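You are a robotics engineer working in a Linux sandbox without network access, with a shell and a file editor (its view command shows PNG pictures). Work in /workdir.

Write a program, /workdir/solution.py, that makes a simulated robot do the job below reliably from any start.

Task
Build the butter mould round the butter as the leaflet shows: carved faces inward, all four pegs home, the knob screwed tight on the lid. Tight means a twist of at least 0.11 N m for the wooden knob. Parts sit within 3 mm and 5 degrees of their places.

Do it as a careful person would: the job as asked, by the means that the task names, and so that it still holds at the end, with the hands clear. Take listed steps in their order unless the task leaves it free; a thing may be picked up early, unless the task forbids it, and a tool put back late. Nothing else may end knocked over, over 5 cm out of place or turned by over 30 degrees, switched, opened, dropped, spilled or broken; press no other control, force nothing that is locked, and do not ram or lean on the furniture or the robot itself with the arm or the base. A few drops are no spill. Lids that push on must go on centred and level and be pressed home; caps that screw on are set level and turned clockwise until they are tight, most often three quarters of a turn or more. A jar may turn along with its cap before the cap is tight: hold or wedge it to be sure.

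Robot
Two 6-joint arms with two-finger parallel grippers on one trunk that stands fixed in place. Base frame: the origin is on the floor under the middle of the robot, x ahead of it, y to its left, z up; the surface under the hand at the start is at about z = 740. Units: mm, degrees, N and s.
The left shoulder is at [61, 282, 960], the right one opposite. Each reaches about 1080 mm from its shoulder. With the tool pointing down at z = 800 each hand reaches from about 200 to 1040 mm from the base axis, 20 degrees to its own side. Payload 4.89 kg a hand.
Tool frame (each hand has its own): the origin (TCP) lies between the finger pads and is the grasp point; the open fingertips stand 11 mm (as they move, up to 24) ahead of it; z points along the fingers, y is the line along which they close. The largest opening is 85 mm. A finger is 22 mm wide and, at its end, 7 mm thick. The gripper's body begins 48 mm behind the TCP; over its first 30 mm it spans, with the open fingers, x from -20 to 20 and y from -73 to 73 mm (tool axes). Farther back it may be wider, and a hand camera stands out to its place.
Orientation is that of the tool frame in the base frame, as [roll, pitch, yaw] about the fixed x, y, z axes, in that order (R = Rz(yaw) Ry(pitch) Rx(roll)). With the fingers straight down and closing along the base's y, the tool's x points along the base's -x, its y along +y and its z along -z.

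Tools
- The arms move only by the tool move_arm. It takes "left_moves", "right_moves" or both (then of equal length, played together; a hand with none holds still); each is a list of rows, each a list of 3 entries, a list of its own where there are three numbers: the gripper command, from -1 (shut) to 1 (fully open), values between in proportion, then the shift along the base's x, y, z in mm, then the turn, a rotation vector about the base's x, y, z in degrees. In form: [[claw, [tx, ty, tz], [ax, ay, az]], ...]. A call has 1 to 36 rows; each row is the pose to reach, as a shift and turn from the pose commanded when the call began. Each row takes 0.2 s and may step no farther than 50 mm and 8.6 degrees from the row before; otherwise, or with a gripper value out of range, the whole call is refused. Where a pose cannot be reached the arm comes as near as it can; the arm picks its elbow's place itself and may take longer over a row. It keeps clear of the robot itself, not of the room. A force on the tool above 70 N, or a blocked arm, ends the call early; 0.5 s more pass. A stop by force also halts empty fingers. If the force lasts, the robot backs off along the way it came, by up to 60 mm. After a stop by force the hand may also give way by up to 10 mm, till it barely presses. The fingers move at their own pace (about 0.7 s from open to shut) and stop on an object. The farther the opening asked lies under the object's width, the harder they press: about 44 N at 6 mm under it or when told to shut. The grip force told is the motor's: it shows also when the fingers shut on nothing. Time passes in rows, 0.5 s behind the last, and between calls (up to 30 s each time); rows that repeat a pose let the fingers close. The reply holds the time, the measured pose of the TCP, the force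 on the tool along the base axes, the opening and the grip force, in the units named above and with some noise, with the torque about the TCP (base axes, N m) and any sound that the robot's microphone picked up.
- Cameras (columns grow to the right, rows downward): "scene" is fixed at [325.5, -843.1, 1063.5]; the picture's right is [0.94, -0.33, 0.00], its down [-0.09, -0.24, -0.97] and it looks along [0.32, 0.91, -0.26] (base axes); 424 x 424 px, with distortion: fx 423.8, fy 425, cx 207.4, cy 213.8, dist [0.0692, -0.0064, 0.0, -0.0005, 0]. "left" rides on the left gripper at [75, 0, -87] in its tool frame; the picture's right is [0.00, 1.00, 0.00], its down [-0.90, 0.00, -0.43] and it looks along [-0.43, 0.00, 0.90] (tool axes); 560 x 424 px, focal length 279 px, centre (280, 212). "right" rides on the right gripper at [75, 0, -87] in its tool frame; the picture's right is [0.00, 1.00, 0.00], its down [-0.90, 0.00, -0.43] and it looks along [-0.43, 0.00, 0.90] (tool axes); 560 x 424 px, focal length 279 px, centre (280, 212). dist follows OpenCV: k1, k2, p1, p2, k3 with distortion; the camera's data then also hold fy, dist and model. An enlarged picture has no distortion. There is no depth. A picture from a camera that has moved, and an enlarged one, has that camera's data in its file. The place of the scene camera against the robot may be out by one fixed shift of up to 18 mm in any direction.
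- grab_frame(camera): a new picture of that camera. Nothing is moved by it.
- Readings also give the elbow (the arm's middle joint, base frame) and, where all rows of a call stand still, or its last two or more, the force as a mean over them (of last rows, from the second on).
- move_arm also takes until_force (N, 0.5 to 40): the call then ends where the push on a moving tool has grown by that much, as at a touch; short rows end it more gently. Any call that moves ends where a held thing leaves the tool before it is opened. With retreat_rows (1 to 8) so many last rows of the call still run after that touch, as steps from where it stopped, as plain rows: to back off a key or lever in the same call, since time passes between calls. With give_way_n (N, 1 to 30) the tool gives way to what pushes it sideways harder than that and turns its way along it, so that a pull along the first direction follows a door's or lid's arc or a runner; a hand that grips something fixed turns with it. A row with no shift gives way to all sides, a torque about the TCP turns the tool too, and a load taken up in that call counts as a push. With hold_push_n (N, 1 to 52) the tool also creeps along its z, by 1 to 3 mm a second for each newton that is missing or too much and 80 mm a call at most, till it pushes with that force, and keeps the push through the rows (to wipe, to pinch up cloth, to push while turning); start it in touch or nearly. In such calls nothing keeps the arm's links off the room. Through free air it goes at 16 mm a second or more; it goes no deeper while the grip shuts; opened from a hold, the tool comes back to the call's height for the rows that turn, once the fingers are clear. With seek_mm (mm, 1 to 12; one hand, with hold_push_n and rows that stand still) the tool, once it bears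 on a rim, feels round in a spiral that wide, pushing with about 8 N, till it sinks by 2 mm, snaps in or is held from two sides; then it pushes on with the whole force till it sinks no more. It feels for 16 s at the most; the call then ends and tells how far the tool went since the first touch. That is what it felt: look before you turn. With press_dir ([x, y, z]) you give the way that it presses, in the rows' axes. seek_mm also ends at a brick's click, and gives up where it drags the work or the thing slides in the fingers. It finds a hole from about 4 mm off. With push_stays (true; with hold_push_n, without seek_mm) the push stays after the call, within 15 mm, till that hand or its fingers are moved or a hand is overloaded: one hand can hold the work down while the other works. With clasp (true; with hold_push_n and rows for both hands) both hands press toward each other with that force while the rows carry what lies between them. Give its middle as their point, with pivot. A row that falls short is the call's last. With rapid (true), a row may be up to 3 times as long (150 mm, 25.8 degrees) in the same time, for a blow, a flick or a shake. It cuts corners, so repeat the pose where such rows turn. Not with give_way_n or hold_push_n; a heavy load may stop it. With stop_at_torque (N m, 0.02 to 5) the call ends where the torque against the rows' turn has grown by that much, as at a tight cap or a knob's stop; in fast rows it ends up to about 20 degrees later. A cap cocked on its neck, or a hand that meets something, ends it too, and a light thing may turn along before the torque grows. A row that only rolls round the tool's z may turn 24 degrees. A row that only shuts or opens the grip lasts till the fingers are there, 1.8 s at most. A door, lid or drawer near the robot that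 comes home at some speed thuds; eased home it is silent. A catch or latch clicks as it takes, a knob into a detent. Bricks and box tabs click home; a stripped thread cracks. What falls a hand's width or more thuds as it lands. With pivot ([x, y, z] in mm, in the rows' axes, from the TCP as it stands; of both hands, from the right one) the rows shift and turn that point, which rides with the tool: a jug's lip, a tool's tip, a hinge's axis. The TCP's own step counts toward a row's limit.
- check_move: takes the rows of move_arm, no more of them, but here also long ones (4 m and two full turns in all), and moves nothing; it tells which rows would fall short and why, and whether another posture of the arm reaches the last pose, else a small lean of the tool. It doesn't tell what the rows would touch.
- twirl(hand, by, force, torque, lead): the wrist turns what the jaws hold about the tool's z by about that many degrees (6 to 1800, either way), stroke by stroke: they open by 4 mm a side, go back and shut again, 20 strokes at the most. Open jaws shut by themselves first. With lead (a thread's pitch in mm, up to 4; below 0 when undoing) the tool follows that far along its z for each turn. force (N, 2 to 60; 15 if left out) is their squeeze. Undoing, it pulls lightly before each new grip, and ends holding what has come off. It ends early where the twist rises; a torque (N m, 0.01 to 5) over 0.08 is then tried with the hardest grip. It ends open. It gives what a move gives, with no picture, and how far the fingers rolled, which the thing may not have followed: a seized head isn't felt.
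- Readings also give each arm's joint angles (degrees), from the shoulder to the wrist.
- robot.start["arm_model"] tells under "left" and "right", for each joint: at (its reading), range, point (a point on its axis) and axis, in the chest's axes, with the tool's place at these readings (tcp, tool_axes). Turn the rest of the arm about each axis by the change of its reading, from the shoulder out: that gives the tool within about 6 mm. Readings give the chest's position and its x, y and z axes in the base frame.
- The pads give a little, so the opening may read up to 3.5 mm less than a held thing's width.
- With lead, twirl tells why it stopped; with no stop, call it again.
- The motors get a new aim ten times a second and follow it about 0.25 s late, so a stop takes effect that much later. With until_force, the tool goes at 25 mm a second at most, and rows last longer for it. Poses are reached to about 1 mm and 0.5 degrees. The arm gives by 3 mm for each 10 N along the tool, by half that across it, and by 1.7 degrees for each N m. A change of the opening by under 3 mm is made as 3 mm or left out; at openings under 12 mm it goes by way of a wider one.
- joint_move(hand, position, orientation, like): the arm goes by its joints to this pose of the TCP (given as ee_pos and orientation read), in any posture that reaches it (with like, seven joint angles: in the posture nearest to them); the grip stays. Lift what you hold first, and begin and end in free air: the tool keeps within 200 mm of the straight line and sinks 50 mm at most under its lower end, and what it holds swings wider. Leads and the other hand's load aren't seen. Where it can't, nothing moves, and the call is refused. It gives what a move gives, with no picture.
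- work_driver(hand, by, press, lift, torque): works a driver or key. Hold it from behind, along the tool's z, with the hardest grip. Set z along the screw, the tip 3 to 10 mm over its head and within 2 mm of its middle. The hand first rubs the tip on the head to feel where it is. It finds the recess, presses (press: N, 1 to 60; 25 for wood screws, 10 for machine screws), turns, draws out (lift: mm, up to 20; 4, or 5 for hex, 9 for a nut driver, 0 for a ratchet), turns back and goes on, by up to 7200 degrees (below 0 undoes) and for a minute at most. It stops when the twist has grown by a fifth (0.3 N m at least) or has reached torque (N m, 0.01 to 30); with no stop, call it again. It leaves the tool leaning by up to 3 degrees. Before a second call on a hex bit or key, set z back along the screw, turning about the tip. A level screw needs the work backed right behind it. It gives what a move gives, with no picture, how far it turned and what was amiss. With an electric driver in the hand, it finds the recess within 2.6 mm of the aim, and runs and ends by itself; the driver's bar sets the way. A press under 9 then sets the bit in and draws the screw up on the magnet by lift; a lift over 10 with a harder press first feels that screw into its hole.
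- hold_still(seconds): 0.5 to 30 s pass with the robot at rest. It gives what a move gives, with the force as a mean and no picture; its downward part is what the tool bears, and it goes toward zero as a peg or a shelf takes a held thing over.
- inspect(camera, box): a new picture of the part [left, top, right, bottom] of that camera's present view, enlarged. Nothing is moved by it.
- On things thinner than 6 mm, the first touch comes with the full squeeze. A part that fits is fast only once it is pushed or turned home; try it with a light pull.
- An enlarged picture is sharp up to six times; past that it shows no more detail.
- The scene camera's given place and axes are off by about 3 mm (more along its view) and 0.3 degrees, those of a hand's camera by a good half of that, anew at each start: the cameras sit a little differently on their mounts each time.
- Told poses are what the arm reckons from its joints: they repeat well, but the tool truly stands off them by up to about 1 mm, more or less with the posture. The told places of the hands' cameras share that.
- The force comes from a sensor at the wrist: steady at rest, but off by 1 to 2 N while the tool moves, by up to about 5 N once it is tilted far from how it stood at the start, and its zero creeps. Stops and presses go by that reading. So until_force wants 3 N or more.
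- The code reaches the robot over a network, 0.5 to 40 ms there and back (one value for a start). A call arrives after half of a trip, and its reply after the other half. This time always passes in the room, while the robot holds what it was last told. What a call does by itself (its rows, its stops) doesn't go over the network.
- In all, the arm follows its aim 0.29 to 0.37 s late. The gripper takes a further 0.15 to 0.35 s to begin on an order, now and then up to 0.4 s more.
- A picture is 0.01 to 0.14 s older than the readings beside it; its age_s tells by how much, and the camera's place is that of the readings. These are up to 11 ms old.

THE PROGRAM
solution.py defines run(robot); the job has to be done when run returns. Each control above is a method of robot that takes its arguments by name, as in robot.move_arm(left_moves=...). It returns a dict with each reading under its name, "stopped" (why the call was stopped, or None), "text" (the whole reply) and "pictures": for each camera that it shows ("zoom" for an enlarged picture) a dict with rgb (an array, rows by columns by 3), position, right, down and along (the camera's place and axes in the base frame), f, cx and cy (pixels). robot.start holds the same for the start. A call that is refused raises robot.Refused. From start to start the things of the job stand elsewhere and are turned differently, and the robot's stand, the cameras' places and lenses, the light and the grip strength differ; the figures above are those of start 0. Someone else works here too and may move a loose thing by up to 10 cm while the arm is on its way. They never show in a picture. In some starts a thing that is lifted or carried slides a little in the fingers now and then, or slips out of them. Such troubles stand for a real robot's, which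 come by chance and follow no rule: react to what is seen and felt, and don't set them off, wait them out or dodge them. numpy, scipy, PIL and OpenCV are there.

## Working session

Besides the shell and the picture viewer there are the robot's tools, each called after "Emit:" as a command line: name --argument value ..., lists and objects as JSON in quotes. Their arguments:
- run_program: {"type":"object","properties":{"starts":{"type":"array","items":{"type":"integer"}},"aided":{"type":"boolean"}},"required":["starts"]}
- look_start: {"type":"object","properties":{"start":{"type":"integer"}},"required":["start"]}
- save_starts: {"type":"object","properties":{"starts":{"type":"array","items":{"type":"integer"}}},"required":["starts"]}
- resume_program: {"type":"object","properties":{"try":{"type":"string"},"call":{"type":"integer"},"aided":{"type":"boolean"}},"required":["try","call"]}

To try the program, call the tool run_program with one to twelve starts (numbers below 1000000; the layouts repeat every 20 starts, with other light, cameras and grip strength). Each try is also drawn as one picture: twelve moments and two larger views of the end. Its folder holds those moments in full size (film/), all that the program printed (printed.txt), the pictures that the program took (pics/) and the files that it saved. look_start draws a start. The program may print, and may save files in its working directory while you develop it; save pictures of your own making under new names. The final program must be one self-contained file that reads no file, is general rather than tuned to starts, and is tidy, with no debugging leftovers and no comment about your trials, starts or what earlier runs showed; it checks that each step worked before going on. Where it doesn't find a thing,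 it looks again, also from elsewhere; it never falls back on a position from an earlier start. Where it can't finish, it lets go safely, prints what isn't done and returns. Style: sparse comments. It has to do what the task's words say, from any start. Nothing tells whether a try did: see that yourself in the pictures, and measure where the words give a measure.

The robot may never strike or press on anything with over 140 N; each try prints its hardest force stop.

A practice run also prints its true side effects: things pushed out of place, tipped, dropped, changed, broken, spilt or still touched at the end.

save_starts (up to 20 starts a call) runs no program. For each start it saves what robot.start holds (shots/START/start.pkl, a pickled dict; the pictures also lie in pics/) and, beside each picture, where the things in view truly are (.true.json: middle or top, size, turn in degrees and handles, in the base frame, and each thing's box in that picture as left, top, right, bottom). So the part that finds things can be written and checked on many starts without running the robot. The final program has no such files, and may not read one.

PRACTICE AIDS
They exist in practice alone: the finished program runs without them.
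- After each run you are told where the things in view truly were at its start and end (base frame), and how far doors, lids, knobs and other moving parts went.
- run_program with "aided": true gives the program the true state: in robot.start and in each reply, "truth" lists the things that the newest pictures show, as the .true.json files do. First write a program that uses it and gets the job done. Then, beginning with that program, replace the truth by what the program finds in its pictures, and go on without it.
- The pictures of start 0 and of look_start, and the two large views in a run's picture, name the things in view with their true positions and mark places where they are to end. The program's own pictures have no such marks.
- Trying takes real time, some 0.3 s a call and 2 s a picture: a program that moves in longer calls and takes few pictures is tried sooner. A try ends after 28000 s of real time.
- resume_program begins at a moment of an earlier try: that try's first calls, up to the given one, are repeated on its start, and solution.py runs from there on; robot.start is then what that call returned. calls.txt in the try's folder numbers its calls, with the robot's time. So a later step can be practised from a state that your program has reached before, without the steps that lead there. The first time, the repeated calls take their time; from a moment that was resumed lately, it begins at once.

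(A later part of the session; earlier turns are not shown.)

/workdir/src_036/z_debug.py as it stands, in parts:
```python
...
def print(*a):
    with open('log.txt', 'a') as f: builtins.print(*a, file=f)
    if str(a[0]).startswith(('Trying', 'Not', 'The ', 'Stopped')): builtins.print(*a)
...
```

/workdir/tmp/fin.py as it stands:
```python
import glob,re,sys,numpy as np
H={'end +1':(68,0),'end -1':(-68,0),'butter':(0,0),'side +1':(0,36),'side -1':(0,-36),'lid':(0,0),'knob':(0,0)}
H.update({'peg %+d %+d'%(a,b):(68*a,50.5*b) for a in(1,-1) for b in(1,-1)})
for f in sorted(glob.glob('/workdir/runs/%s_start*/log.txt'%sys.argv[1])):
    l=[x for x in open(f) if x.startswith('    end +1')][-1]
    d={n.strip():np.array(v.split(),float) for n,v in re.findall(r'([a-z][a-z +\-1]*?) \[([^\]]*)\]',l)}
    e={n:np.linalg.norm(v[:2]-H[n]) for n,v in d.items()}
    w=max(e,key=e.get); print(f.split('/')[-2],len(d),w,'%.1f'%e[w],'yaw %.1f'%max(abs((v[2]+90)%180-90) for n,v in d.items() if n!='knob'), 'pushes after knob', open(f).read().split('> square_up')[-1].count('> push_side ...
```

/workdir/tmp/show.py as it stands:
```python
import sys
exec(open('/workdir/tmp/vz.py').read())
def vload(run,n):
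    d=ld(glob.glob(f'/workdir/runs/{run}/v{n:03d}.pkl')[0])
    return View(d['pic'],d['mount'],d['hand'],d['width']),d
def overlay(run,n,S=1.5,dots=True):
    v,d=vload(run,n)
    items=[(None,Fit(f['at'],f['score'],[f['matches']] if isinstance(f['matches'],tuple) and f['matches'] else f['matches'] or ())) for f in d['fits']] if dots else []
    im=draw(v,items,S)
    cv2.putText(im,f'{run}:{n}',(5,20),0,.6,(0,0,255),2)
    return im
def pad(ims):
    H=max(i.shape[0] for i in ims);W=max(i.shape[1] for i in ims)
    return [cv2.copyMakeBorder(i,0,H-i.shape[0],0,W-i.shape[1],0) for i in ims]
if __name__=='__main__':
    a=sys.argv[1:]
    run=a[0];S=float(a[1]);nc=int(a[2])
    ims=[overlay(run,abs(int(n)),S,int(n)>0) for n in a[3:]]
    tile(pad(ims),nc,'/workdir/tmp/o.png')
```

Emit:
run_program --starts '[112,113,114,115,116,117,118,119,120,121,122,123]'

```text
start 112: the program ran to its end; ended at 813 s after 379 calls; force stops 0; side effects: none; picture: runs/038_start112/film.png
truly, at the start (base frame, mm): marble bed middle [634.0, -87.0, 756.0], turned -128.0 degrees; end board middle [588.0, -374.0, 785.0], turned 23.0 degrees; carved side middle [704.0, 229.0, 785.0], turned -111.0 degrees; end board middle [639.0, -352.0, 785.0], turned 23.0 degrees; carved side middle [757.0, 209.0, 785.0], turned -111.0 degrees; locking peg middle [735.0, -291.0, 785.0], turned -94.0 degrees; locking peg middle [732.0, -339.0, 785.0], turned -94.0 degrees; locking peg middle [729.0, -387.0, 785.0], turned -94.0 degrees; locking peg middle [726.0, -435.0, 785.0], turned -94.0 degrees; cold butter middle [544.0, 157.0, 771.0], turned -89.0 degrees; mould lid middle [834.0, -438.0, 757.0], turned -58.0 degrees; wooden knob middle [539.0, -489.0, 759.0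], turned -165.0 degrees; peg block middle [731.0, -363.0, 760.0], turned -94.0 degrees; short draining stand middle [614.0, -363.0, 750.0], turned -67.0 degrees; blue dish middle [544.0, 157.0, 746.0], turned -89.0 degrees; long draining stand middle [730.0, 219.0, 750.0], turned -111.0 degrees
truly, at the end (base frame, mm): marble bed middle [634.0, -87.0, 756.0], turned -128.0 degrees; end board middle [593.0, -142.0, 800.0], turned 52.0 degrees; carved side middle [606.0, -65.0, 800.0], turned 52.0 degrees; end board middle [676.0, -34.0, 800.0], turned 52.0 degrees; carved side middle [663.0, -110.0, 800.0], turned -128.0 degrees; locking peg middle [633.0, -173.0, 819.0], turned -129.0 degrees; locking peg middle [716.0, -65.0, 819.0], turned 52.0 degrees; locking peg middle [636.0, -3.0, 819.0], turned 52.0 degrees; locking peg middle [553.0, -110.0, 819.0], turned 52.0 degrees; cold butter middle [635.0, -87.0, 800.0], turned 52.0 degrees; mould lid middle [634.0, -88.0, 844.0], turned 52.0 degrees; wooden knob middle [634.0, -88.0, 869.0], turned -112.0 degrees; short draining stand middle [614.0, -363.0, 750.0], turned -67.0 degrees
The mould is built.

start 113: the program ran to its end; ended at 896 s after 401 calls; force stops 0; side effects: none; picture: runs/038_start113/film.png
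truly, at the start (base frame, mm): marble bed middle [502.0, -104.0, 756.0], turned 145.0 degrees; end board middle [509.0, -355.0, 785.0], turned 0.0 degrees; carved side middle [685.0, 192.0, 785.0], turned -76.0 degrees; end board middle [565.0, -355.0, 785.0], turned 0.0 degrees; carved side middle [739.0, 206.0, 785.0], turned -76.0 degrees; locking peg middle [711.0, -311.0, 785.0], turned -92.0 degrees; locking peg middle [709.0, -359.0, 785.0], turned -92.0 degrees; locking peg middle [707.0, -407.0, 785.0], turned -92.0 degrees; locking peg middle [705.0, -455.0, 785.0], turned -92.0 degrees; cold butter middle [508.0, 169.0, 771.0], turned -77.0 degrees; mould lid middle [519.0, -525.0, 757.0], turned -46.0 degrees; wooden knob middle [771.0, -193.0, 759.0], turned 65.0 degrees; short draining stand middle [537.0, -355.0, 750.0], turned -90.0 degrees; long draining stand middle [712.0, 199.0, 750.0], turned -76.0 degrees; peg block middle [708.0, -383.0, 760.0], turned -92.0 degrees; blue dish middle [508.0, 169.0, 746.0], turned -77.0 degrees
truly, at the end (base frame, mm): marble bed middle [502.0, -104.0, 756.0], turned 145.0 degrees; end board middle [446.0, -65.0, 800.0], turned 144.0 degrees; carved side middle [481.0, -134.0, 800.0], turned 145.0 degrees; end board middle [557.0, -144.0, 800.0], turned 144.0 degrees; carved side middle [523.0, -76.0, 800.0], turned -35.0 degrees; locking peg middle [586.0, -103.0, 820.0], turned -36.0 degrees; locking peg middle [527.0, -185.0, 820.0], turned -36.0 degrees; locking peg middle [476.0, -24.0, 819.0], turned -36.0 degrees; locking peg middle [417.0, -106.0, 819.0], turned -36.0 degrees; cold butter middle [502.0, -104.0, 800.0], turned -35.0 degrees; mould lid middle [502.0, -105.0, 844.0], turned -36.0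 degrees; wooden knob middle [502.0, -105.0, 869.0], turned 95.0 degrees; short draining stand middle [537.0, -355.0, 750.0], turned -90.0 degrees
Trying again: the peg slipped out of the fingers
The mould is built.

start 114: the program ran to its end; ended at 784 s after 367 calls; force stops 0; side effects: none; picture: runs/038_start114/film.png
truly, at the start (base frame, mm): marble bed middle [546.0, 3.0, 756.0], turned -13.0 degrees; end board middle [484.0, -218.0, 785.0], turned -36.0 degrees; carved side middle [630.0, 282.0, 785.0], turned -92.0 degrees; end board middle [529.0, -250.0, 785.0], turned -36.0 degrees; carved side middle [686.0, 280.0, 785.0], turned -92.0 degrees; locking peg middle [630.0, -172.0, 785.0], turned -89.0 degrees; locking peg middle [631.0, -220.0, 785.0], turned -89.0 degrees; locking peg middle [632.0, -268.0, 785.0], turned -89.0 degrees; locking peg middle [634.0, -316.0, 785.0], turned -89.0 degrees; cold butter middle [463.0, 231.0, 771.0], turned -117.0 degrees; mould lid middle [732.0, -447.0, 757.0], turned -160.0 degrees; wooden knob middle [506.0, -447.0, 759.0], turned 21.0 degrees; peg block middle [632.0, -244.0, 760.0], turned -89.0 degrees; blue dish middle [463.0, 231.0, 746.0], turned -117.0 degrees; short draining stand middle [507.0, -234.0, 750.0], turned -126.0 degrees; long draining stand middle [658.0, 281.0, 750.0], turned -92.0 degrees
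truly, at the end (base frame, mm): marble bed middle [546.0, 3.0, 756.0], turned -13.0 degrees; end board middle [480.0, 20.0, 800.0], turned -13.0 degrees; carved side middle [538.0, -31.0, 800.0], turned 167.0 degrees; end board middle [612.0, -12.0, 800.0], turned -14.0 degrees; carved side middle [555.0, 39.0, 800.0], turned -13.0 degrees; locking peg middle [492.0, 69.0, 819.0], turned 166.0 degrees; locking peg middle [624.0, 37.0, 819.0], turned 167.0 degrees; locking peg middle [469.0, -30.0, 819.0], turned -14.0 degrees; locking peg middle [600.0, -61.0, 819.0], turned -14.0 degrees; cold butter middle [545.0, 4.0, 800.0], turned 166.0 degrees; mould lid middle [546.0, 4.0, 844.0], turned 166.0 degrees; wooden knob middle [546.0, 4.0, 869.0], turned 68.0 degrees; blue dish middle [462.0, 231.0, 746.0], turned -117.0 degrees; short draining stand middle [507.0, -234.0, 750.0], turned -126.0 degrees
The mould is built.

start 115: the program ran to its end; ended at 852 s after 372 calls; force stops 0; side effects: none; picture: runs/038_start115/film.png
truly, at the start (base frame, mm): marble bed middle [461.0, -42.0, 756.0], turned -75.0 degrees; end board middle [587.0, -283.0, 785.0], turned 7.0 degrees; carved side middle [716.0, 209.0, 785.0], turned -84.0 degrees; end board middle [642.0, -276.0, 785.0], turned 7.0 degrees; carved side middle [771.0, 215.0, 785.0], turned -84.0 degrees; locking peg middle [717.0, -244.0, 785.0], turned -92.0 degrees; locking peg middle [716.0, -292.0, 785.0], turned -92.0 degrees; locking peg middle [715.0, -340.0, 785.0], turned -92.0 degrees; locking peg middle [713.0, -388.0, 785.0], turned -92.0 degrees; cold butter middle [584.0, 245.0, 771.0], turned -76.0 degrees; mould lid middle [604.0, -533.0, 757.0], turned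 179.0 degrees; wooden knob middle [740.0, -175.0, 759.0], turned 67.0 degrees; blue dish middle [584.0, 245.0, 746.0], turned -76.0 degrees; long draining stand middle [744.0, 212.0, 750.0], turned -84.0 degrees; peg block middle [715.0, -316.0, 760.0], turned -92.0 degrees; short draining stand middle [614.0, -280.0, 750.0], turned -83.0 degrees
truly, at the end (base frame, mm): marble bed middle [461.0, -42.0, 756.0], turned -75.0 degrees; end board middle [479.0, -107.0, 800.0], turned 105.0 degrees; carved side middle [427.0, -51.0, 800.0], turned 105.0 degrees; end board middle [443.0, 24.0, 800.0], turned 105.0 degrees; carved side middle [496.0, -33.0, 800.0], turned -75.0 degrees; locking peg middle [528.0, -94.0, 819.0], turned -75.0 degrees; locking peg middle [394.0, 10.0, 819.0], turned 105.0 degrees; locking peg middle [492.0, 37.0, 819.0], turned 105.0 degrees; locking peg middle [430.0, -121.0, 819.0], turned -75.0 degrees; cold butter middle [461.0, -41.0, 800.0], turned -75.0 degrees; mould lid middle [461.0, -42.0, 844.0], turned -74.0 degrees; wooden knob middle [461.0, -42.0, 869.0], turned 82.0 degrees; short draining stand middle [614.0, -280.0, 750.0], turned -83.0 degrees
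The mould is built.

start 116: the program ran to its end; ended at 812 s after 370 calls; force stops 0; side effects: none; picture: runs/038_start116/film.png
truly, at the start (base frame, mm): marble bed middle [504.0, 26.0, 756.0], turned -13.0 degrees; end board middle [589.0, -248.0, 785.0], turned -20.0 degrees; carved side middle [683.0, 215.0, 785.0], turned -96.0 degrees; end board middle [641.0, -268.0, 785.0], turned -20.0 degrees; carved side middle [739.0, 208.0, 785.0], turned -96.0 degrees; locking peg middle [736.0, -139.0, 785.0], turned -97.0 degrees; locking peg middle [730.0, -187.0, 785.0], turned -97.0 degrees; locking peg middle [725.0, -235.0, 785.0], turned -97.0 degrees; locking peg middle [719.0, -283.0, 785.0], turned -97.0 degrees; cold butter middle [517.0, 291.0, 771.0], turned -84.0 degrees; mould lid middle [482.0, -288.0, 757.0], turned 98.0 degrees; wooden knob middle [773.0, -478.0, 759.0], turned -95.0 degrees; short draining stand middle [615.0, -258.0, 750.0], turned -110.0 degrees; peg block middle [727.0, -211.0, 760.0], turned -97.0 degrees; long draining stand middle [711.0, 211.0, 750.0], turned -96.0 degrees; blue dish middle [517.0, 291.0, 746.0], turned -84.0 degrees
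truly, at the end (base frame, mm): marble bed middle [504.0, 26.0, 756.0], turned -13.0 degrees; end board middle [570.0, 10.0, 800.0], turned -14.0 degrees; carved side middle [495.0, -9.0, 800.0], turned 167.0 degrees; end board middle [438.0, 41.0, 800.0], turned -13.0 degrees; carved side middle [513.0, 60.0, 800.0], turned -13.0 degrees; locking peg middle [450.0, 91.0, 819.0], turned 166.0 degrees; locking peg middle [582.0, 59.0, 819.0], turned 166.0 degrees; locking peg middle [558.0, -40.0, 819.0], turned 166.0 degrees; locking peg middle [427.0, -8.0, 819.0], turned 166.0 degrees; cold butter middle [505.0, 27.0, 800.0], turned -14.0 degrees; mould lid middle [505.0, 26.0, 844.0], turned 166.0 degrees; wooden knob middle [505.0, 26.0, 869.0], turned -50.0 degrees; blue dish middle [517.0, 291.0, 746.0], turned -84.0 degrees
The mould is built.

start 117: the program ran to its end; ended at 1063 s after 485 calls; force stops 0; side effects: none; picture: runs/038_start117/film.png
truly, at the start (base frame, mm): marble bed middle [609.0, 6.0, 756.0], turned 164.0 degrees; end board middle [593.0, -277.0, 785.0], turned 17.0 degrees; carved side middle [676.0, 321.0, 785.0], turned -115.0 degrees; end board middle [646.0, -261.0, 785.0], turned 17.0 degrees; carved side middle [727.0, 297.0, 785.0], turned -115.0 degrees; locking peg middle [720.0, -183.0, 785.0], turned -90.0 degrees; locking peg middle [720.0, -231.0, 785.0], turned -90.0 degrees; locking peg middle [720.0, -279.0, 785.0], turned -90.0 degrees; locking peg middle [720.0, -327.0, 785.0], turned -90.0 degrees; cold butter middle [497.0, 274.0, 771.0], turned -72.0 degrees; mould lid middle [771.0, -442.0, 757.0], turned 25.0 degrees; wooden knob middle [440.0, -262.0, 759.0], turned -156.0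 degrees; long draining stand middle [701.0, 309.0, 750.0], turned -115.0 degrees; short draining stand middle [620.0, -269.0, 750.0], turned -73.0 degrees; peg block middle [720.0, -255.0, 760.0], turned -90.0 degrees; blue dish middle [497.0, 274.0, 746.0], turned -72.0 degrees
truly, at the end (base frame, mm): 
Trying again: the end board slipped out of the fingers
Trying again: the carved side slipped out of the fingers
The mould is built.

start 118: the program ran to its end; ended at 803 s after 363 calls; force stops 0; side effects: none; picture: runs/038_start118/film.png
truly, at the start (base frame, mm): marble bed middle [474.0, -6.0, 756.0], turned 94.0 degrees; end board middle [466.0, -265.0, 785.0], turned 24.0 degrees; carved side middle [593.0, 234.0, 785.0], turned -89.0 degrees; end board middle [517.0, -242.0, 785.0], turned 24.0 degrees; carved side middle [649.0, 235.0, 785.0], turned -89.0 degrees; locking peg middle [640.0, -103.0, 785.0], turned -100.0 degrees; locking peg middle [632.0, -150.0, 785.0], turned -100.0 degrees; locking peg middle [624.0, -198.0, 785.0], turned -100.0 degrees; locking peg middle [616.0, -245.0, 785.0], turned -100.0 degrees; cold butter middle [459.0, 258.0, 771.0], turned -84.0 degrees; mould lid middle [691.0, -422.0, 757.0], turned 133.0 degrees; wooden knob middle [703.0, -232.0, 759.0], turned -86.0 degrees; long draining stand middle [621.0, 235.0, 750.0], turned -89.0 degrees; blue dish middle [459.0, 258.0, 746.0], turned -84.0 degrees; peg block middle [628.0, -174.0, 760.0], turned -100.0 degrees; short draining stand middle [491.0, -253.0, 750.0], turned -66.0 degrees
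truly, at the end (base frame, mm): marble bed middle [474.0, -6.0, 756.0], turned 94.0 degrees; end board middle [479.0, -74.0, 800.0], turned 94.0 degrees; carved side middle [439.0, -8.0, 800.0], turned 94.0 degrees; end board middle [470.0, 62.0, 800.0], turned 93.0 degrees; carved side middle [512.0, -4.0, 800.0], turned -87.0 degrees; locking peg middle [420.0, 59.0, 819.0], turned -87.0 degrees; locking peg middle [530.0, -71.0, 820.0], turned -87.0 degrees; locking peg middle [429.0, -77.0, 820.0], turned -87.0 degrees; locking peg middle [521.0, 65.0, 820.0], turned -87.0 degrees; cold butter middle [475.0, -6.0, 800.0], turned -86.0 degrees; mould lid middle [474.0, -7.0, 844.0], turned -86.0 degrees; wooden knob middle [474.0, -7.0, 869.0], turned -53.0 degrees; blue dish middle [459.0, 258.0, 746.0], turned -84.0 degrees; short draining stand middle [491.0, -253.0, 750.0], turned -66.0 degrees
The mould is built.

start 119: the program ran to its end; ended at 881 s after 398 calls; force stops 0; side effects: none; picture: runs/038_start119/film.png
truly, at the start (base frame, mm): marble bed middle [596.0, 3.0, 756.0], turned 126.0 degrees; end board middle [477.0, -258.0, 785.0], turned 19.0 degrees; carved side middle [648.0, 265.0, 785.0], turned -90.0 degrees; end board middle [530.0, -240.0, 785.0], turned 19.0 degrees; carved side middle [704.0, 265.0, 785.0], turned -90.0 degrees; locking peg middle [637.0, -190.0, 785.0], turned -97.0 degrees; locking peg middle [631.0, -237.0, 785.0], turned -97.0 degrees; locking peg middle [625.0, -285.0, 785.0], turned -97.0 degrees; locking peg middle [620.0, -333.0, 785.0], turned -97.0 degrees; cold butter middle [530.0, 256.0, 771.0], turned -83.0 degrees; mould lid middle [493.0, -421.0, 757.0], turned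 0.0 degrees; wooden knob middle [698.0, -201.0, 759.0], turned 94.0 degrees; blue dish middle [530.0, 256.0, 746.0], turned -83.0 degrees; peg block middle [628.0, -261.0, 760.0], turned -97.0 degrees; long draining stand middle [676.0, 265.0, 750.0], turned -90.0 degrees; short draining stand middle [504.0, -249.0, 750.0], turned -71.0 degrees
truly, at the end (base frame, mm): marble bed middle [596.0, 3.0, 756.0], turned 126.0 degrees; end board middle [635.0, -52.0, 800.0], turned 126.0 degrees; carved side middle [566.0, -17.0, 800.0], turned 126.0 degrees; end board middle [556.0, 59.0, 800.0], turned 125.0 degrees; carved side middle [625.0, 24.0, 800.0], turned -54.0 degrees; locking peg middle [676.0, -22.0, 819.0], turned 125.0 degrees; locking peg middle [597.0, 88.0, 819.0], turned 125.0 degrees; locking peg middle [515.0, 29.0, 819.0], turned 125.0 degrees; locking peg middle [593.0, -81.0, 819.0], turned 125.0 degrees; mould lid middle [595.0, 4.0, 844.0], turned -54.0 degrees; wooden knob middle [595.0, 4.0, 869.0], turned 130.0 degrees; short draining stand middle [504.0, -249.0, 750.0], turned -71.0 degrees; blue dish middle [530.0, 256.0, 746.0], turned -83.0 degrees; peg block middle [628.0, -261.0, 760.0], turned -97.0 degrees
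Trying again: the lid slipped out of the fingers
The mould is built.

start 120: the program ran to its end; ended at 816 s after 373 calls; force stops 0; side effects: none; picture: runs/038_start120/film.png
truly, at the start (base frame, mm): marble bed middle [653.0, 62.0, 756.0], turned 68.0 degrees; end board middle [535.0, -211.0, 785.0], turned -21.0 degrees; carved side middle [724.0, 331.0, 785.0], turned -99.0 degrees; end board middle [587.0, -232.0, 785.0], turned -21.0 degrees; carved side middle [780.0, 322.0, 785.0], turned -99.0 degrees; locking peg middle [713.0, -171.0, 785.0], turned -91.0 degrees; locking peg middle [712.0, -219.0, 785.0], turned -91.0 degrees; locking peg middle [711.0, -267.0, 785.0], turned -91.0 degrees; locking peg middle [710.0, -315.0, 785.0], turned -91.0 degrees; cold butter middle [537.0, 343.0, 771.0], turned -115.0 degrees; mould lid middle [452.0, -344.0, 757.0], turned -17.0 degrees; wooden knob middle [843.0, -272.0, 759.0], turned -132.0 degrees; blue dish middle [537.0, 343.0, 746.0], turned -115.0 degrees; long draining stand middle [752.0, 326.0, 750.0], turned -99.0 degrees; short draining stand middle [561.0, -221.0, 750.0], turned -111.0 degrees; peg block middle [712.0, -243.0, 760.0], turned -91.0 degrees
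truly, at the end (base frame, mm): marble bed middle [653.0, 62.0, 756.0], turned 68.0 degrees; end board middle [678.0, 125.0, 800.0], turned -113.0 degrees; carved side middle [619.0, 77.0, 800.0], turned 68.0 degrees; end board middle [626.0, 0.0, 800.0], turned -113.0 degrees; carved side middle [686.0, 48.0, 800.0], turned -112.0 degrees; locking peg middle [673.0, -20.0, 819.0], turned -113.0 degrees; locking peg middle [725.0, 106.0, 819.0], turned 67.0 degrees; locking peg middle [580.0, 19.0, 819.0], turned 67.0 degrees; cold butter middle [652.0, 62.0, 800.0], turned -113.0 degrees; mould lid middle [652.0, 63.0, 844.0], turned 67.0 degrees; wooden knob middle [652.0, 63.0, 869.0], turned -94.0 degrees; blue dish middle [537.0, 343.0, 746.0], turned -115.0 degrees
The mould is built.

start 121: the program ran to its end; ended at 894 s after 444 calls; force stops 0; side effects: none; picture: runs/038_start121/film.png
truly, at the start (base frame, mm): marble bed middle [517.0, 21.0, 756.0], turned -31.0 degrees; end board middle [442.0, -235.0, 785.0], turned -26.0 degrees; carved side middle [622.0, 318.0, 785.0], turned -103.0 degrees; end board middle [493.0, -259.0, 785.0], turned -26.0 degrees; carved side middle [676.0, 305.0, 785.0], turned -103.0 degrees; locking peg middle [669.0, -195.0, 785.0], turned -98.0 degrees; locking peg middle [663.0, -243.0, 785.0], turned -98.0 degrees; locking peg middle [657.0, -290.0, 785.0], turned -98.0 degrees; locking peg middle [650.0, -338.0, 785.0], turned -98.0 degrees; cold butter middle [440.0, 276.0, 771.0], turned -107.0 degrees; mould lid middle [523.0, -446.0, 757.0], turned 9.0 degrees; wooden knob middle [745.0, -230.0, 759.0], turned 72.0 degrees; blue dish middle [440.0, 276.0, 746.0], turned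 -107.0 degrees; peg block middle [660.0, -266.0, 760.0], turned -98.0 degrees; long draining stand middle [649.0, 311.0, 750.0], turned -103.0 degrees; leaflet middle [855.0, 113.0, 873.0], turned -95.0 degrees
truly, at the end (base frame, mm): marble bed middle [517.0, 21.0, 756.0], turned -31.0 degrees; end board middle [459.0, 56.0, 800.0], turned -31.0 degrees; carved side middle [498.0, -11.0, 800.0], turned 149.0 degrees; end board middle [575.0, -14.0, 800.0], turned -31.0 degrees; carved side middle [536.0, 52.0, 800.0], turned -31.0 degrees; locking peg middle [433.0, 13.0, 819.0], turned 149.0 degrees; locking peg middle [549.0, -57.0, 819.0], turned 149.0 degrees; locking peg middle [602.0, 29.0, 819.0], turned 149.0 degrees; locking peg middle [485.0, 100.0, 819.0], turned 149.0 degrees; cold butter middle [518.0, 21.0, 800.0], turned 149.0 degrees; mould lid middle [525.0, -396.0, 757.0], turned 9.0 degrees; wooden knob middle [745.0, -230.0, 759.0], turned 72.0 degrees; blue dish middle [440.0, 276.0, 746.0], turned -107.0 degrees; short draining stand middle [467.0, -247.0, 750.0], turned -116.0 degrees; long draining stand middle [649.0, 311.0, 750.0], turned -103.0 degrees
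Trying again: the lid slipped out of the fingers
Stopped: no lid was found that a hand can get
Not in place: lid, knob

start 122: the program ran to its end; ended at 946 s after 415 calls; force stops 0; side effects: none; picture: runs/038_start122/film.png
truly, at the start (base frame, mm): marble bed middle [726.0, 20.0, 756.0], turned 172.0 degrees; end board middle [614.0, -246.0, 785.0], turned -23.0 degrees; carved side middle [718.0, 310.0, 785.0], turned -96.0 degrees; end board middle [666.0, -267.0, 785.0], turned -23.0 degrees; carved side middle [774.0, 304.0, 785.0], turned -96.0 degrees; locking peg middle [810.0, -136.0, 785.0], turned -90.0 degrees; locking peg middle [810.0, -184.0, 785.0], turned -90.0 degrees; locking peg middle [809.0, -232.0, 785.0], turned -90.0 degrees; locking peg middle [809.0, -280.0, 785.0], turned -90.0 degrees; cold butter middle [616.0, 227.0, 771.0], turned -96.0 degrees; mould lid middle [841.0, -431.0, 757.0], turned 90.0 degrees; wooden knob middle [663.0, -479.0, 759.0], turned 74.0 degrees; blue dish middle [616.0, 227.0, 746.0], turned -96.0 degrees; long draining stand middle [746.0, 307.0, 750.0], turned -96.0 degrees; short draining stand middle [640.0, -256.0, 750.0], turned -113.0 degrees
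truly, at the end (base frame, mm): marble bed middle [726.0, 20.0, 756.0], turned 172.0 degrees; end board middle [794.0, 9.0, 800.0], turned -9.0 degrees; carved side middle [721.0, -17.0, 800.0], turned 172.0 degrees; end board middle [659.0, 28.0, 800.0], turned -8.0 degrees; carved side middle [732.0, 55.0, 800.0], turned -8.0 degrees; locking peg middle [652.0, -22.0, 819.0], turned 171.0 degrees; locking peg middle [786.0, -41.0, 819.0], turned 171.0 degrees; locking peg middle [802.0, 59.0, 819.0], turned 171.0 degrees; locking peg middle [667.0, 79.0, 819.0], turned -8.0 degrees; cold butter middle [727.0, 19.0, 800.0], turned -8.0 degrees; mould lid middle [727.0, 19.0, 844.0], turned 172.0 degrees; wooden knob middle [727.0, 19.0, 869.0], turned 125.0 degrees
The mould is built.

start 123: the program ran to its end; ended at 785 s after 368 calls; force stops 0; side effects: none; picture: runs/038_start123/film.png
truly, at the start (base frame, mm): marble bed middle [602.0, -17.0, 756.0], turned 11.0 degrees; end board middle [638.0, -227.0, 785.0], turned -17.0 degrees; carved side middle [694.0, 296.0, 785.0], turned -79.0 degrees; end board middle [692.0, -243.0, 785.0], turned -17.0 degrees; carved side middle [749.0, 308.0, 785.0], turned -79.0 degrees; locking peg middle [766.0, -178.0, 785.0], turned -90.0 degrees; locking peg middle [766.0, -226.0, 785.0], turned -90.0 degrees; locking peg middle [766.0, -274.0, 785.0], turned -90.0 degrees; locking peg middle [766.0, -322.0, 785.0], turned -90.0 degrees; cold butter middle [561.0, 195.0, 771.0], turned -88.0 degrees; mould lid middle [542.0, -242.0, 757.0], turned 71.0 degrees; wooden knob middle [567.0, -412.0, 759.0], turned -86.0 degrees; blue dish middle [561.0, 195.0, 746.0], turned -88.0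 degrees; short draining stand middle [665.0, -235.0, 750.0], turned -107.0 degrees; peg block middle [766.0, -250.0, 760.0], turned -90.0 degrees; long draining stand middle [722.0, 302.0, 750.0], turned -79.0 degrees
truly, at the end (base frame, mm): marble bed middle [602.0, -17.0, 756.0], turned 11.0 degrees; end board middle [536.0, -30.0, 800.0], turned 11.0 degrees; carved side middle [596.0, 19.0, 800.0], turned 11.0 degrees; end board middle [669.0, -3.0, 800.0], turned 11.0 degrees; carved side middle [609.0, -52.0, 800.0], turned -169.0 degrees; locking peg middle [546.0, -79.0, 819.0], turned -169.0 degrees; locking peg middle [659.0, 47.0, 819.0], turned -169.0 degrees; locking peg middle [678.0, -53.0, 819.0], turned 11.0 degrees; locking peg middle [526.0, 20.0, 819.0], turned -169.0 degrees; cold butter middle [602.0, -17.0, 800.0], turned 11.0 degrees; mould lid middle [602.0, -16.0, 844.0], turned 11.0 degrees; wooden knob middle [602.0, -16.0, 869.0], turned -74.0 degrees
The mould is built.
```

```bash
cd /workdir; python3 tmp/fin.py 038; sed -n '/> add_lid/,$p' runs/038_start121/log.txt | cut -c1-190 | head -120
```

```text
038_start112 11 peg +1 -1 1.6 yaw 2.5 pushes after knob 2
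038_start113 11 lid 1.7 yaw 1.3 pushes after knob 2
038_start114 11 side -1 1.5 yaw 0.6 pushes after knob 2
038_start115 11 side -1 0.9 yaw 1.4 pushes after knob 2
038_start116 11 peg -1 +1 2.0 yaw 1.2 pushes after knob 2
038_start117 11 peg -1 -1 2.1 yaw 0.7 pushes after knob 2
038_start118 11 knob 1.5 yaw 2.1 pushes after knob 1
038_start119 11 knob 1.6 yaw 1.8 pushes after knob 2
038_start120 11 side +1 1.6 yaw 1.4 pushes after knob 2
038_start121 9 peg -1 -1 2.0 yaw 0.9 pushes after knob 2
038_start122 11 butter 1.6 yaw 1.4 pushes after knob 2
038_start123 11 side +1 1.5 yaw 1.6 pushes after knob 2
> add_lid right t=463 call 281 real 2097
  view 47 t=468 call 284 right at [ 499.8 -280.1 1080.    -0.2    0.2] w 85.0 ff 0.0 f 279
    detect LID 0.93/124@524,-446 0.58/131@678,-225 0.51/27@507,17 0.50/114@495,-260
> choose right t=468 call 284 real 2119
    plan 1 right [ 524.1 -446.7  740.     9.     0. ] direct True grip 0 w 54 lean 0 tilt 0
    feel short 0.1  off [0.1 0.1 0.1] F [-0.2, 0.2, -0.7] call 286
  view 48 t=480 call 288 right at [ 524.2 -446.7  823.9    8.9    0.4] w 70.9 ff 0.0 f 479
    fit LID    0.96/110 d [-0.4  1.   0.   0.   0.   0.1] 
    feel short -0.6  off [-0.   0.  -0.6] F [0.1, -0.4, 0.2] call 289
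    feel short 0.2  off [ 0.3 -0.4  0.2] F [-0.1, -0.2, -0.1] call 291
    grip 0.0 -> w 54.0 ff 24.9
    !! call 295 t 490.8 move_arm ['heard: thud', 'stopped in row 4 (right hand): the held thing left the tool; the commanded pose is now the measured one'] 85.3 0.0
Trying again: the lid slipped out of the fingers
> add_lid right t=492 call 296 real 2205
> survey right t=492 call 296 real 2205
  view 49 t=496 call 298 right at [ 573.3 -269.3 1030.3 -138.     0.2] w 85.3 ff 0.0 f 279
  view 50 t=500 call 300 right at [ 474.6 -264.5 1030.3  -48.     0.3] w 85.3 ff 0.1 f 279
  view 51 t=503 call 302 right at [ 469.5 -363.5 1030.2   42.1    0.3] w 85.3 ff 0.1 f 279
  view 52 t=507 call 304 right at [ 568.8 -368.5 1029.6  132.1    0.2] w 85.0 ff 0.0 f 279
    search 0.90
    leads [ 526.8 -403.4  772.     9.2  154. ] 
> choose right t=507 call 304 real 2269
    plan 1000 None [ 526.8 -403.4  772.     9.2  154. ] direct False
  view 53 t=517 call 306 right at [ 500.1 -280.  1080.3    0.1    0.1] w 85.3 ff 0.1 f 279
    detect LID 0.61/128@667,-305 0.60/131@678,-225 0.53/121@526,-397 0.52/28@506,17 0.50/90@483,-250
  view 54 t=521 call 308 right at [ 699.6 -280.2 1079.6    0.2    0.1] w 85.3 ff 0.1 f 279
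    detect LID 0.56/92@668,-225 0.55/89@654,-305 0.42/158@781,30 0.38/39@565,1
  view 55 t=524 call 310 right at [ 820.2 -400.2 1080.1    0.2    0.1] w 85.3 ff 0.0 f 279
    detect LID 0.35/159@867,-86 0.33/146@1087,-513 0.28/150@1087,-278 0.21/45@1079,-196
  view 56 t=530 call 312 right at [ 559.6  -19.8 1080.5    0.2    0.1] w 85.3 ff 0.0 f 279
    detect LID 0.59/132@773,-31 0.50/154@675,-237 0.48/130@445,-240 0.45/148@485,-248
  view 57 t=535 call 314 right at [ 559.8 -500.2 1079.9    0.2    0.1] w 85.3 ff 0.0 f 279
    detect LID 0.56/152@659,-295 0.55/116@525,-396 0.45/144@458,-246 0.44/158@671,-214
  view 58 t=540 call 316 right at [ 450.4 -420.  1039.5  -69.8    0.1] w 85.0 ff 0.0 f 279
    detect LID 0.59/137@526,-398 0.52/126@665,-301
  view 59 t=544 call 318 right at [ 620.2 -419.7 1039.8  -69.8    0.2] w 85.3 ff 0.0 f 279
    detect LID 0.70/97@656,-302 0.55/94@526,-407
  view 60 t=548 call 320 right at [ 780.1 -419.6 1039.6  -69.8    0.1] w 85.3 ff 0.0 f 279
    detect LID 0.42/120@521,-399
  view 61 t=552 call 322 right at [ 449.3 -159.8 1040.1  -69.8    0.1] w 85.0 ff 0.0 f 279
    detect LID 0.65/108@669,-316 0.63/136@525,-398 0.56/145@475,-250
  view 62 t=556 call 324 right at [ 620.1 -160.6 1040.1  -69.8    0.2] w 85.3 ff 0.0 f 279
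    detect LID 0.58/146@457,-246 0.56/122@767,-30 0.53/143@667,-230 0.48/151@656,-316
  view 63 t=561 call 326 right at [ 780.  -160.  1039.7  -69.8    0.2] w 85.3 ff 0.2 f 279
    detect LID 0.55/142@662,-234 0.49/135@651,-316 0.47/148@493,-255
> survey right t=561 call 326 real 2483
  view 64 t=566 call 328 right at [ 747.  -208.4 1030.8 -132.1    0.3] w 85.3 ff 0.1 f 279
  view 65 t=570 call 330 right at [ 648.  -213.1 1030.1  -42.     0.1] w 85.3 ff 0.1 f 279
  view 66 t=574 call 332 right at [ 653.1 -311.8 1029.8   48.     0.2] w 85.3 ff 0.1 f 279
  view 67 t=577 call 334 right at [ 752.1 -306.4 1030.1  138.     0.1] w 85.3 ff 0.1 f 279
    search 0.88
  view 68 t=597 call 337 right at [ 586.6 -367.3 1030.  -148.8    0.1] w 85.3 ff 0.1 f 279
  view 69 t=600 call 339 right at [ 490.7 -343.6 1030.1  -58.5    0.4] w 85.3 ff 0.1 f 279
  view 70 t=604 call 341 right at [ 466.8 -440.2 1029.8   31.1    0.2] w 85.3 ff 0.0 f 279
  view 71 t=608 call 343 right at [ 563.2 -463.9 1030.5  121.1    0.2] w 85.3 ff 0.0 f 279
    search 0.87
    leads [ 526.6 -403.5  771.9    9.4  154.2] 
> choose right t=608 call 343 real 2642
    plan 1000 None [ 526.6 -403.5  771.9    9.4  154.2] direct False
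> survey right t=608 call 343 real 2642
  view 72 t=621 call 346 right at [ 484.9 -206.  1030.2 -130.     0.3] w 85.3 ff 0.0 f 279
  view 73 t=625 call 348 right at [ 386.8 -215.1 1029.9  -40.1    0.2] w 85.3 ff 0.1 f 279
  view 74 t=628 call 350 right at [ 394.6 -313.9 1030.    49.9    0.2] w 85.3 ff 0.1 f 279
  view 75 t=632 call 352 right at [ 493.  -304.8 1029.8  139.9    0. ] w 85.3 ff 0.1 f 279
    search 0.90
  view 76 t=648 call 355 right at [ 586.1 -366.8 1030.1 -148.7    0.1] w 85.3 ff 0.1 f 279
  view 77 t=652 call 357 right at [ 490.3 -343.4 1029.8  -58.5    0.2] w 85.3 ff 0.1 f 279
  view 78 t=655 call 359 right at [ 467.2 -439.6 1029.8   31.2    0.3] w 85.3 ff 0.1 f 279
  view 79 t=658 call 361 right at [ 562.9 -463.1 1030.1  121.1    0.2] w 85.3 ff 0.1 f 279
    search 0.88
    leads [ 526.5 -403.4  772.2    9.5  154.4] 
> choose right t=658 call 361 real 2778
    plan 1000 None [ 526.5 -403.4  772.2    9.5  154.4] direct False
> survey right t=658 call 361 real 2778
  view 80 t=672 call 364 right at [ 725.4   65.5 1029.7 -111.3    0.3] w 85.3 ff 0.1 f 279
  view 81 t=676 call 366 right at [ 634.5   25.4 1030.5  -21.3    0.1] w 85.0 ff 0.1 f 279
  view 82 t=680 call 368 right at [ 674.9  -65.2 1030.4   68.6    0.2] w 85.3 ff 0.0 f 279
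  view 83 t=683 call 370 right at [ 765.2  -25.4 1030.   158.9    0.2] w 85.0 ff 0.0 f 279
    search 0.59
    leads [755.1 -29.  774.4  83.8 114.6] 
> choose right t=683 call 370 real 2848
    plan 1000 None [755.1 -29.  774.4  83.8 114.6] direct False
> survey right t=683 call 370 real 2848
  view 84 t=697 call 373 right at [ 452.9   68.6 1029.6 -100.     0.3] w 85.3 ff 0.1 f 279
  view 85 t=700 call 375 right at [ 370.9   12.2 1029.9  -10.     0.2] w 85.3 ff 0.2 f 279
  view 86 t=704 call 377 right at [ 427.3  -68.4 1029.7   79.8    0.2] w 85.3 ff 0.0 f 279
  view 87 t=707 call 379 right at [ 508.9  -12.2 1030.   169.7    0.1] w 85.3 ff 0.0 f 279
    search 0.70
    leads [519.7  24.2 848.6 149.  159.9] 
> choose right t=707 call 379 real 2919
    plan 1000 None [519.7  24.2 848.6 149.  159.9] direct False
> survey right t=707 call 379 real 2919
  view 88 t=723 call 383 right at [ 763.8 -491.  1030.  -155.2    0.1] w 85.3 ff 0.1 f 279
  view 89 t=727 call 385 right at [ 670.7 -456.4 1030.1  -64.9    0.3] w 85.3 ff 0.1 f 279
  view 90 t=730 call 387 right at [ 636.3 -549.2 1030.2   24.7    0.2] w 85.3 ff 0.1 f 279
  view 91 t=734 call 389 right at [ 729.4 -583.3 1030.   114.7    0.2] w 85.3 ff 0.0 f 279
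    search 0.78
  view 92 t=748 call 392 right at [ 586.2 -367.  1030.  -148.7    0.2] w 85.3 ff 0.1 f 279
  view 93 t=752 call 394 right at [ 490.5 -343.5 1030.1  -58.5    0.2] w 85.3 ff 0.0 f 279
  view 94 t=755 call 396 right at [ 466.5 -440.1 1029.9   31.3    0.3] w 85.3 ff 0.0 f 279
  view 95 t=759 call 398 right at [ 562.8 -463.3 1030.2  121.4    0.2] w 85.3 ff 0.0 f 279
    search 0.87
    leads [ 526.5 -403.4  772.  -170.6  154.3] 
> choose right t=759 call 398 real 3068
    plan 1000 None [ 526.5 -403.4  772.  -170.6  154.3] direct False
> survey right t=759 call 398 real 3068
  view 96 t=774 call 401 right at [ 508.4 -506.7 1030.2 -168.3    0.2] w 85.3 ff 0.2 f 279
  view 97 t=777 call 403 right at [ 425.9 -451.7 1029.7  -78.4    0.3] w 85.3 ff 0.0 f 279
  view 98 t=781 call 405 right at [ 371.1 -533.4 1029.6   11.4    0.3] w 85.3 ff 0.0 f 279
  view 99 t=784 call 407 right at [ 454.3 -588.7 1029.9  101.6    0.1] w 85.3 ff 0.0 f 279
    search 0.83
  view 100 t=797 call 410 right at [ 586.4 -366.9 1030.1 -148.8    0.2] w 85.0 ff 0.0 f 279
  view 101 t=801 call 412 right at [ 489.6 -343.1 1029.9  -58.6    0. ] w 85.3 ff 0.0 f 279
  view 102 t=804 call 414 right at [ 466.3 -439.8 1029.6   31.1    0.1] w 85.3 ff 0.1 f 279
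  view 103 t=808 call 416 right at [ 563.  -463.5 1030.4  121.1    0.3] w 85.3 ff 0.1 f 279
    search 0.87
    leads [ 526.6 -403.5  772.2    9.6  154.3] 
> choose right t=808 call 416 real 3202
    plan 1000 None [ 526.6 -403.5  772.2    9.6  154.3] direct False
> survey right t=808 call 416 real 3202
```

View /workdir/runs/038_start117/film.png

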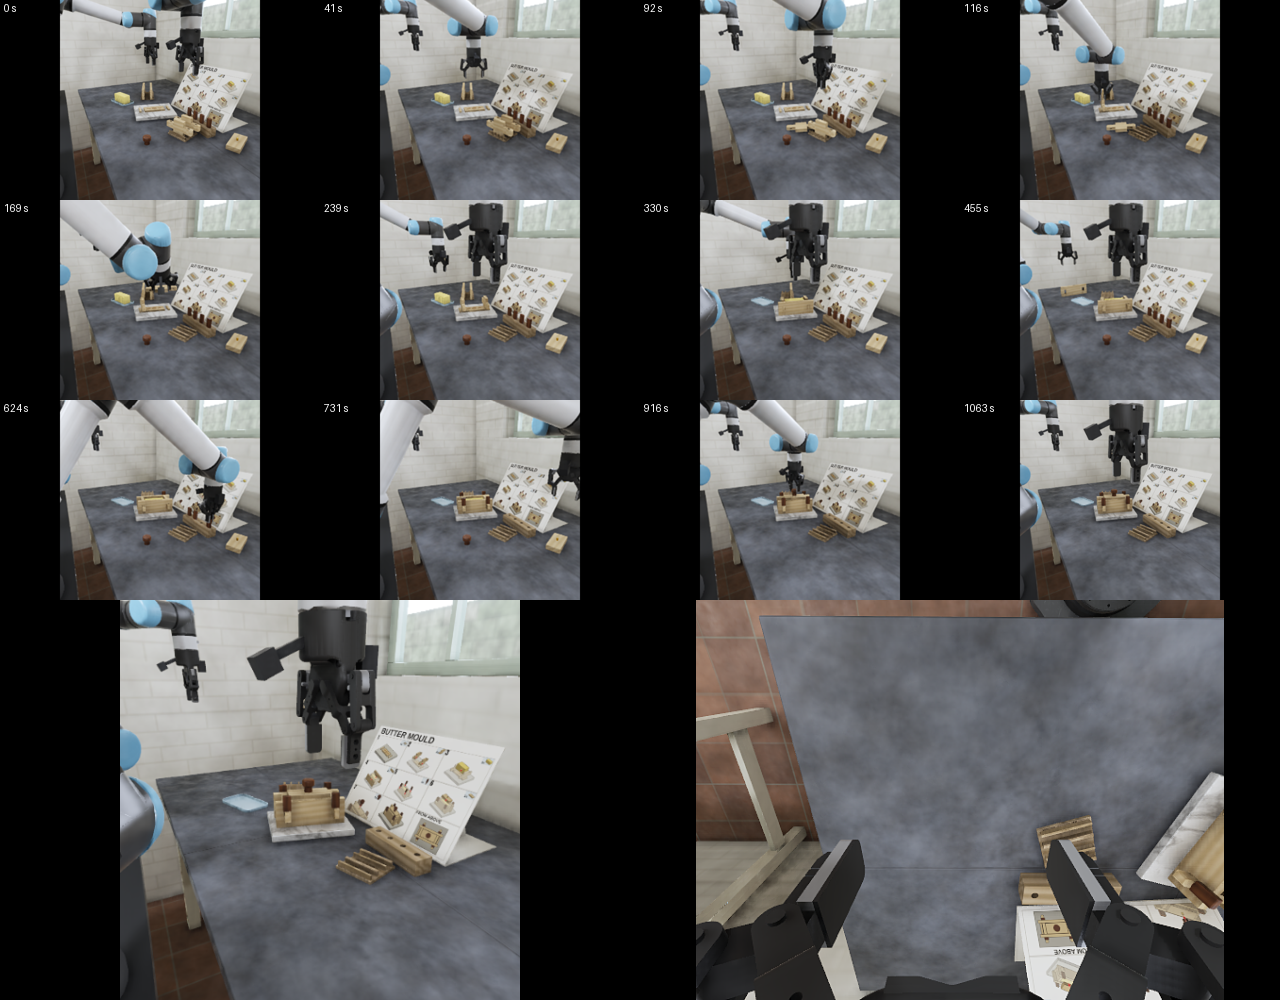

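```bash
cd /workdir; python3 tmp/show.py 038_start121 1.0 2 -49 -50 -51 -52; python3 - <<'EOF'
import json,glob
for f in sorted(glob.glob('/workdir/shots/[0-3]/pics/*scene*.true.json'))[:3]:
    for t in json.load(open(f)):
        if isinstance(t,dict) and t['name'] in('cold butter','mould lid'): print(t)
EOF
grep -h "grip 45.2" runs/03[78]_start*/log.txt | sort | uniq -c; grep -H -E "Trying again: the .* slipped" runs/0*_start*/log.txt | grep -v -E "^runs/03[456]" | sed 's/log.txt:Trying again: the//' | awk '{print $1,$2,$3}' | tail -40; cat tmp/plan0.py
```

```text
      1     grip 45.2 -> w 47.2 ff 11.2
      1     grip 45.2 -> w 47.5 ff 11.0
      1     grip 45.2 -> w 47.5 ff 9.0
      1     grip 45.2 -> w 47.6 ff 10.6
      1     grip 45.2 -> w 47.6 ff 8.7
      1     grip 45.2 -> w 47.6 ff 8.9
      1     grip 45.2 -> w 47.6 ff 9.4
      1     grip 45.2 -> w 47.6 ff 9.5
      1     grip 45.2 -> w 47.7 ff 11.8
      1     grip 45.2 -> w 47.7 ff 8.5
      1     grip 45.2 -> w 47.7 ff 9.8
      1     grip 45.2 -> w 47.9 ff 8.3
      1     grip 45.2 -> w 47.9 ff 8.8
      1     grip 45.2 -> w 47.9 ff 9.4
      1     grip 45.2 -> w 48.0 ff 6.9
      1     grip 45.2 -> w 48.0 ff 8.1
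      1     grip 45.2 -> w 48.0 ff 8.9
      1     grip 45.2 -> w 48.0 ff 9.0
      1     grip 45.2 -> w 48.1 ff 6.2
      1     grip 45.2 -> w 48.1 ff 6.9
      1     grip 45.2 -> w 48.1 ff 7.4
      1     grip 45.2 -> w 48.1 ff 8.0
      1     grip 45.2 -> w 48.1 ff 8.2
      1     grip 45.2 -> w 48.4 ff 6.7
runs/033_start17/ end board
runs/033_start17/ knob slipped
runs/033_start4/ peg slipped
runs/033_start4/ knob slipped
runs/037_start105/ end board
runs/038_start113/ peg slipped
runs/038_start117/ end board
runs/038_start117/ carved side
runs/038_start119/ lid slipped
runs/038_start121/ lid slipped
import sys,pickle,json,glob,time,types
sys.path.insert(0,'/workdir')
from solution import *
from builtins import print
np.set_printoptions(precision=1,suppress=True,linewidth=200)
TN={'end board':END_BOARD,'cold butter':COLD_BUTTER,'carved side':CARVED_SIDE,'locking peg':LOCKING_PEG,'mould lid':MOULD_LID,'wooden knob':WOODEN_KNOB}
def things(s):
    seen={}
    for f in glob.glob(f'/workdir/shots/{s}/pics/*.true.json'):
        for t in json.load(open(f))['things']: seen[(t['name'],tuple(t['centre']))]=t
    return list(seen.values())
def mkjob(s):
    r=types.SimpleNamespace(start=pickle.load(open(f'/workdir/shots/{s}/start.pkl','rb')))
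    job=Job(r); T=things(s)
    b=[t for t in T if t['name']=='marble bed'][0]; job.bed=pose(*b['centre'][:2],TABLE,b['yaw'])
    return job,T
if __name__=='__main__':
  for s in range(20):
    job,T=mkjob(s); o=[]; t0=time.time()
    def step(name,kind,place,final=None):
        tr=job.trails[kind]
        if not tr.leads: tr.leads=[pose(*t['centre'][:2],kind.stored[2,3],t['yaw']) for t in T if TN.get(t['name']) is kind]
        dl={(h,g):job.delivery(h,kind,g,lambda:place)[0] for h in job.hands.values() for g in kind.grips}
        job.take_turn=lambda h:h
        for tw in ((UPRIGHT,HALF_TURN) if kind is CARVED_SIDE else (UPRIGHT,)):
            keep=list(tr.leads); job.carved_way=lambda at:at@tw
            p=job.choose(kind,dl)
            if tw is UPRIGHT and kind is CARVED_SIDE: tr.leads=keep
            if not p.hand: o.append(name+':NONE')
            elif p.hand.side!=kind.side or tilt_of(p.grip.frame)>1 or p.grip.cost: o.append('%s:%s w%d l%.0f c%.0f'%(name,p.hand.side[0],p.grip.width,tilt_of(p.grip.frame),p.cost))
        job.pieces[name]=Piece(kind,place if final is None else final)
    for sx in (1,-1): step('end %+d'%sx,END_BOARD,pose(68*sx,0,22))
    step('butter',COLD_BUTTER,pose(z=32.5))
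    for sy in (1,-1):
        step('side %+d'%sy,CARVED_SIDE,pose(0,83*sy,22,0 if sy>0 else 180),pose(0,36*sy,22,0 if sy>0 else 180))
        for lean,y in ((13,65),(20,43)):
            f=job.bed@pose(0,sy*(y+19),24,roll=-sy*lean)@pose(z=22)
            c=[min(h.strain(f@pose(yaw=w)) for w in (90,-90)) for h in job.hands.values()]
            if min(c)>=BLOCKED: o.append('push%d/%d:NONE %s'%(sy,lean,np.array(c)))
    for sx,sy in sorted(itertools.product((1,-1),repeat=2),key=lambda g:-carry(job.bed,(68*g[0],150*g[1],0))[0]):
        step('peg %+d %+d'%(sx,sy),LOCKING_PEG,pose(68*sx,50.5*sy,22+TENON_TOP-SHANK))
    step('lid',MOULD_LID,pose(z=87.5)); step('knob',WOODEN_KNOB,pose(z=117.3))
    print(s,job.bed[:2,3],'%.0f'%yaw_of(job.bed),'%.1fs'%(time.time()-t0),' | '.join(o))
```

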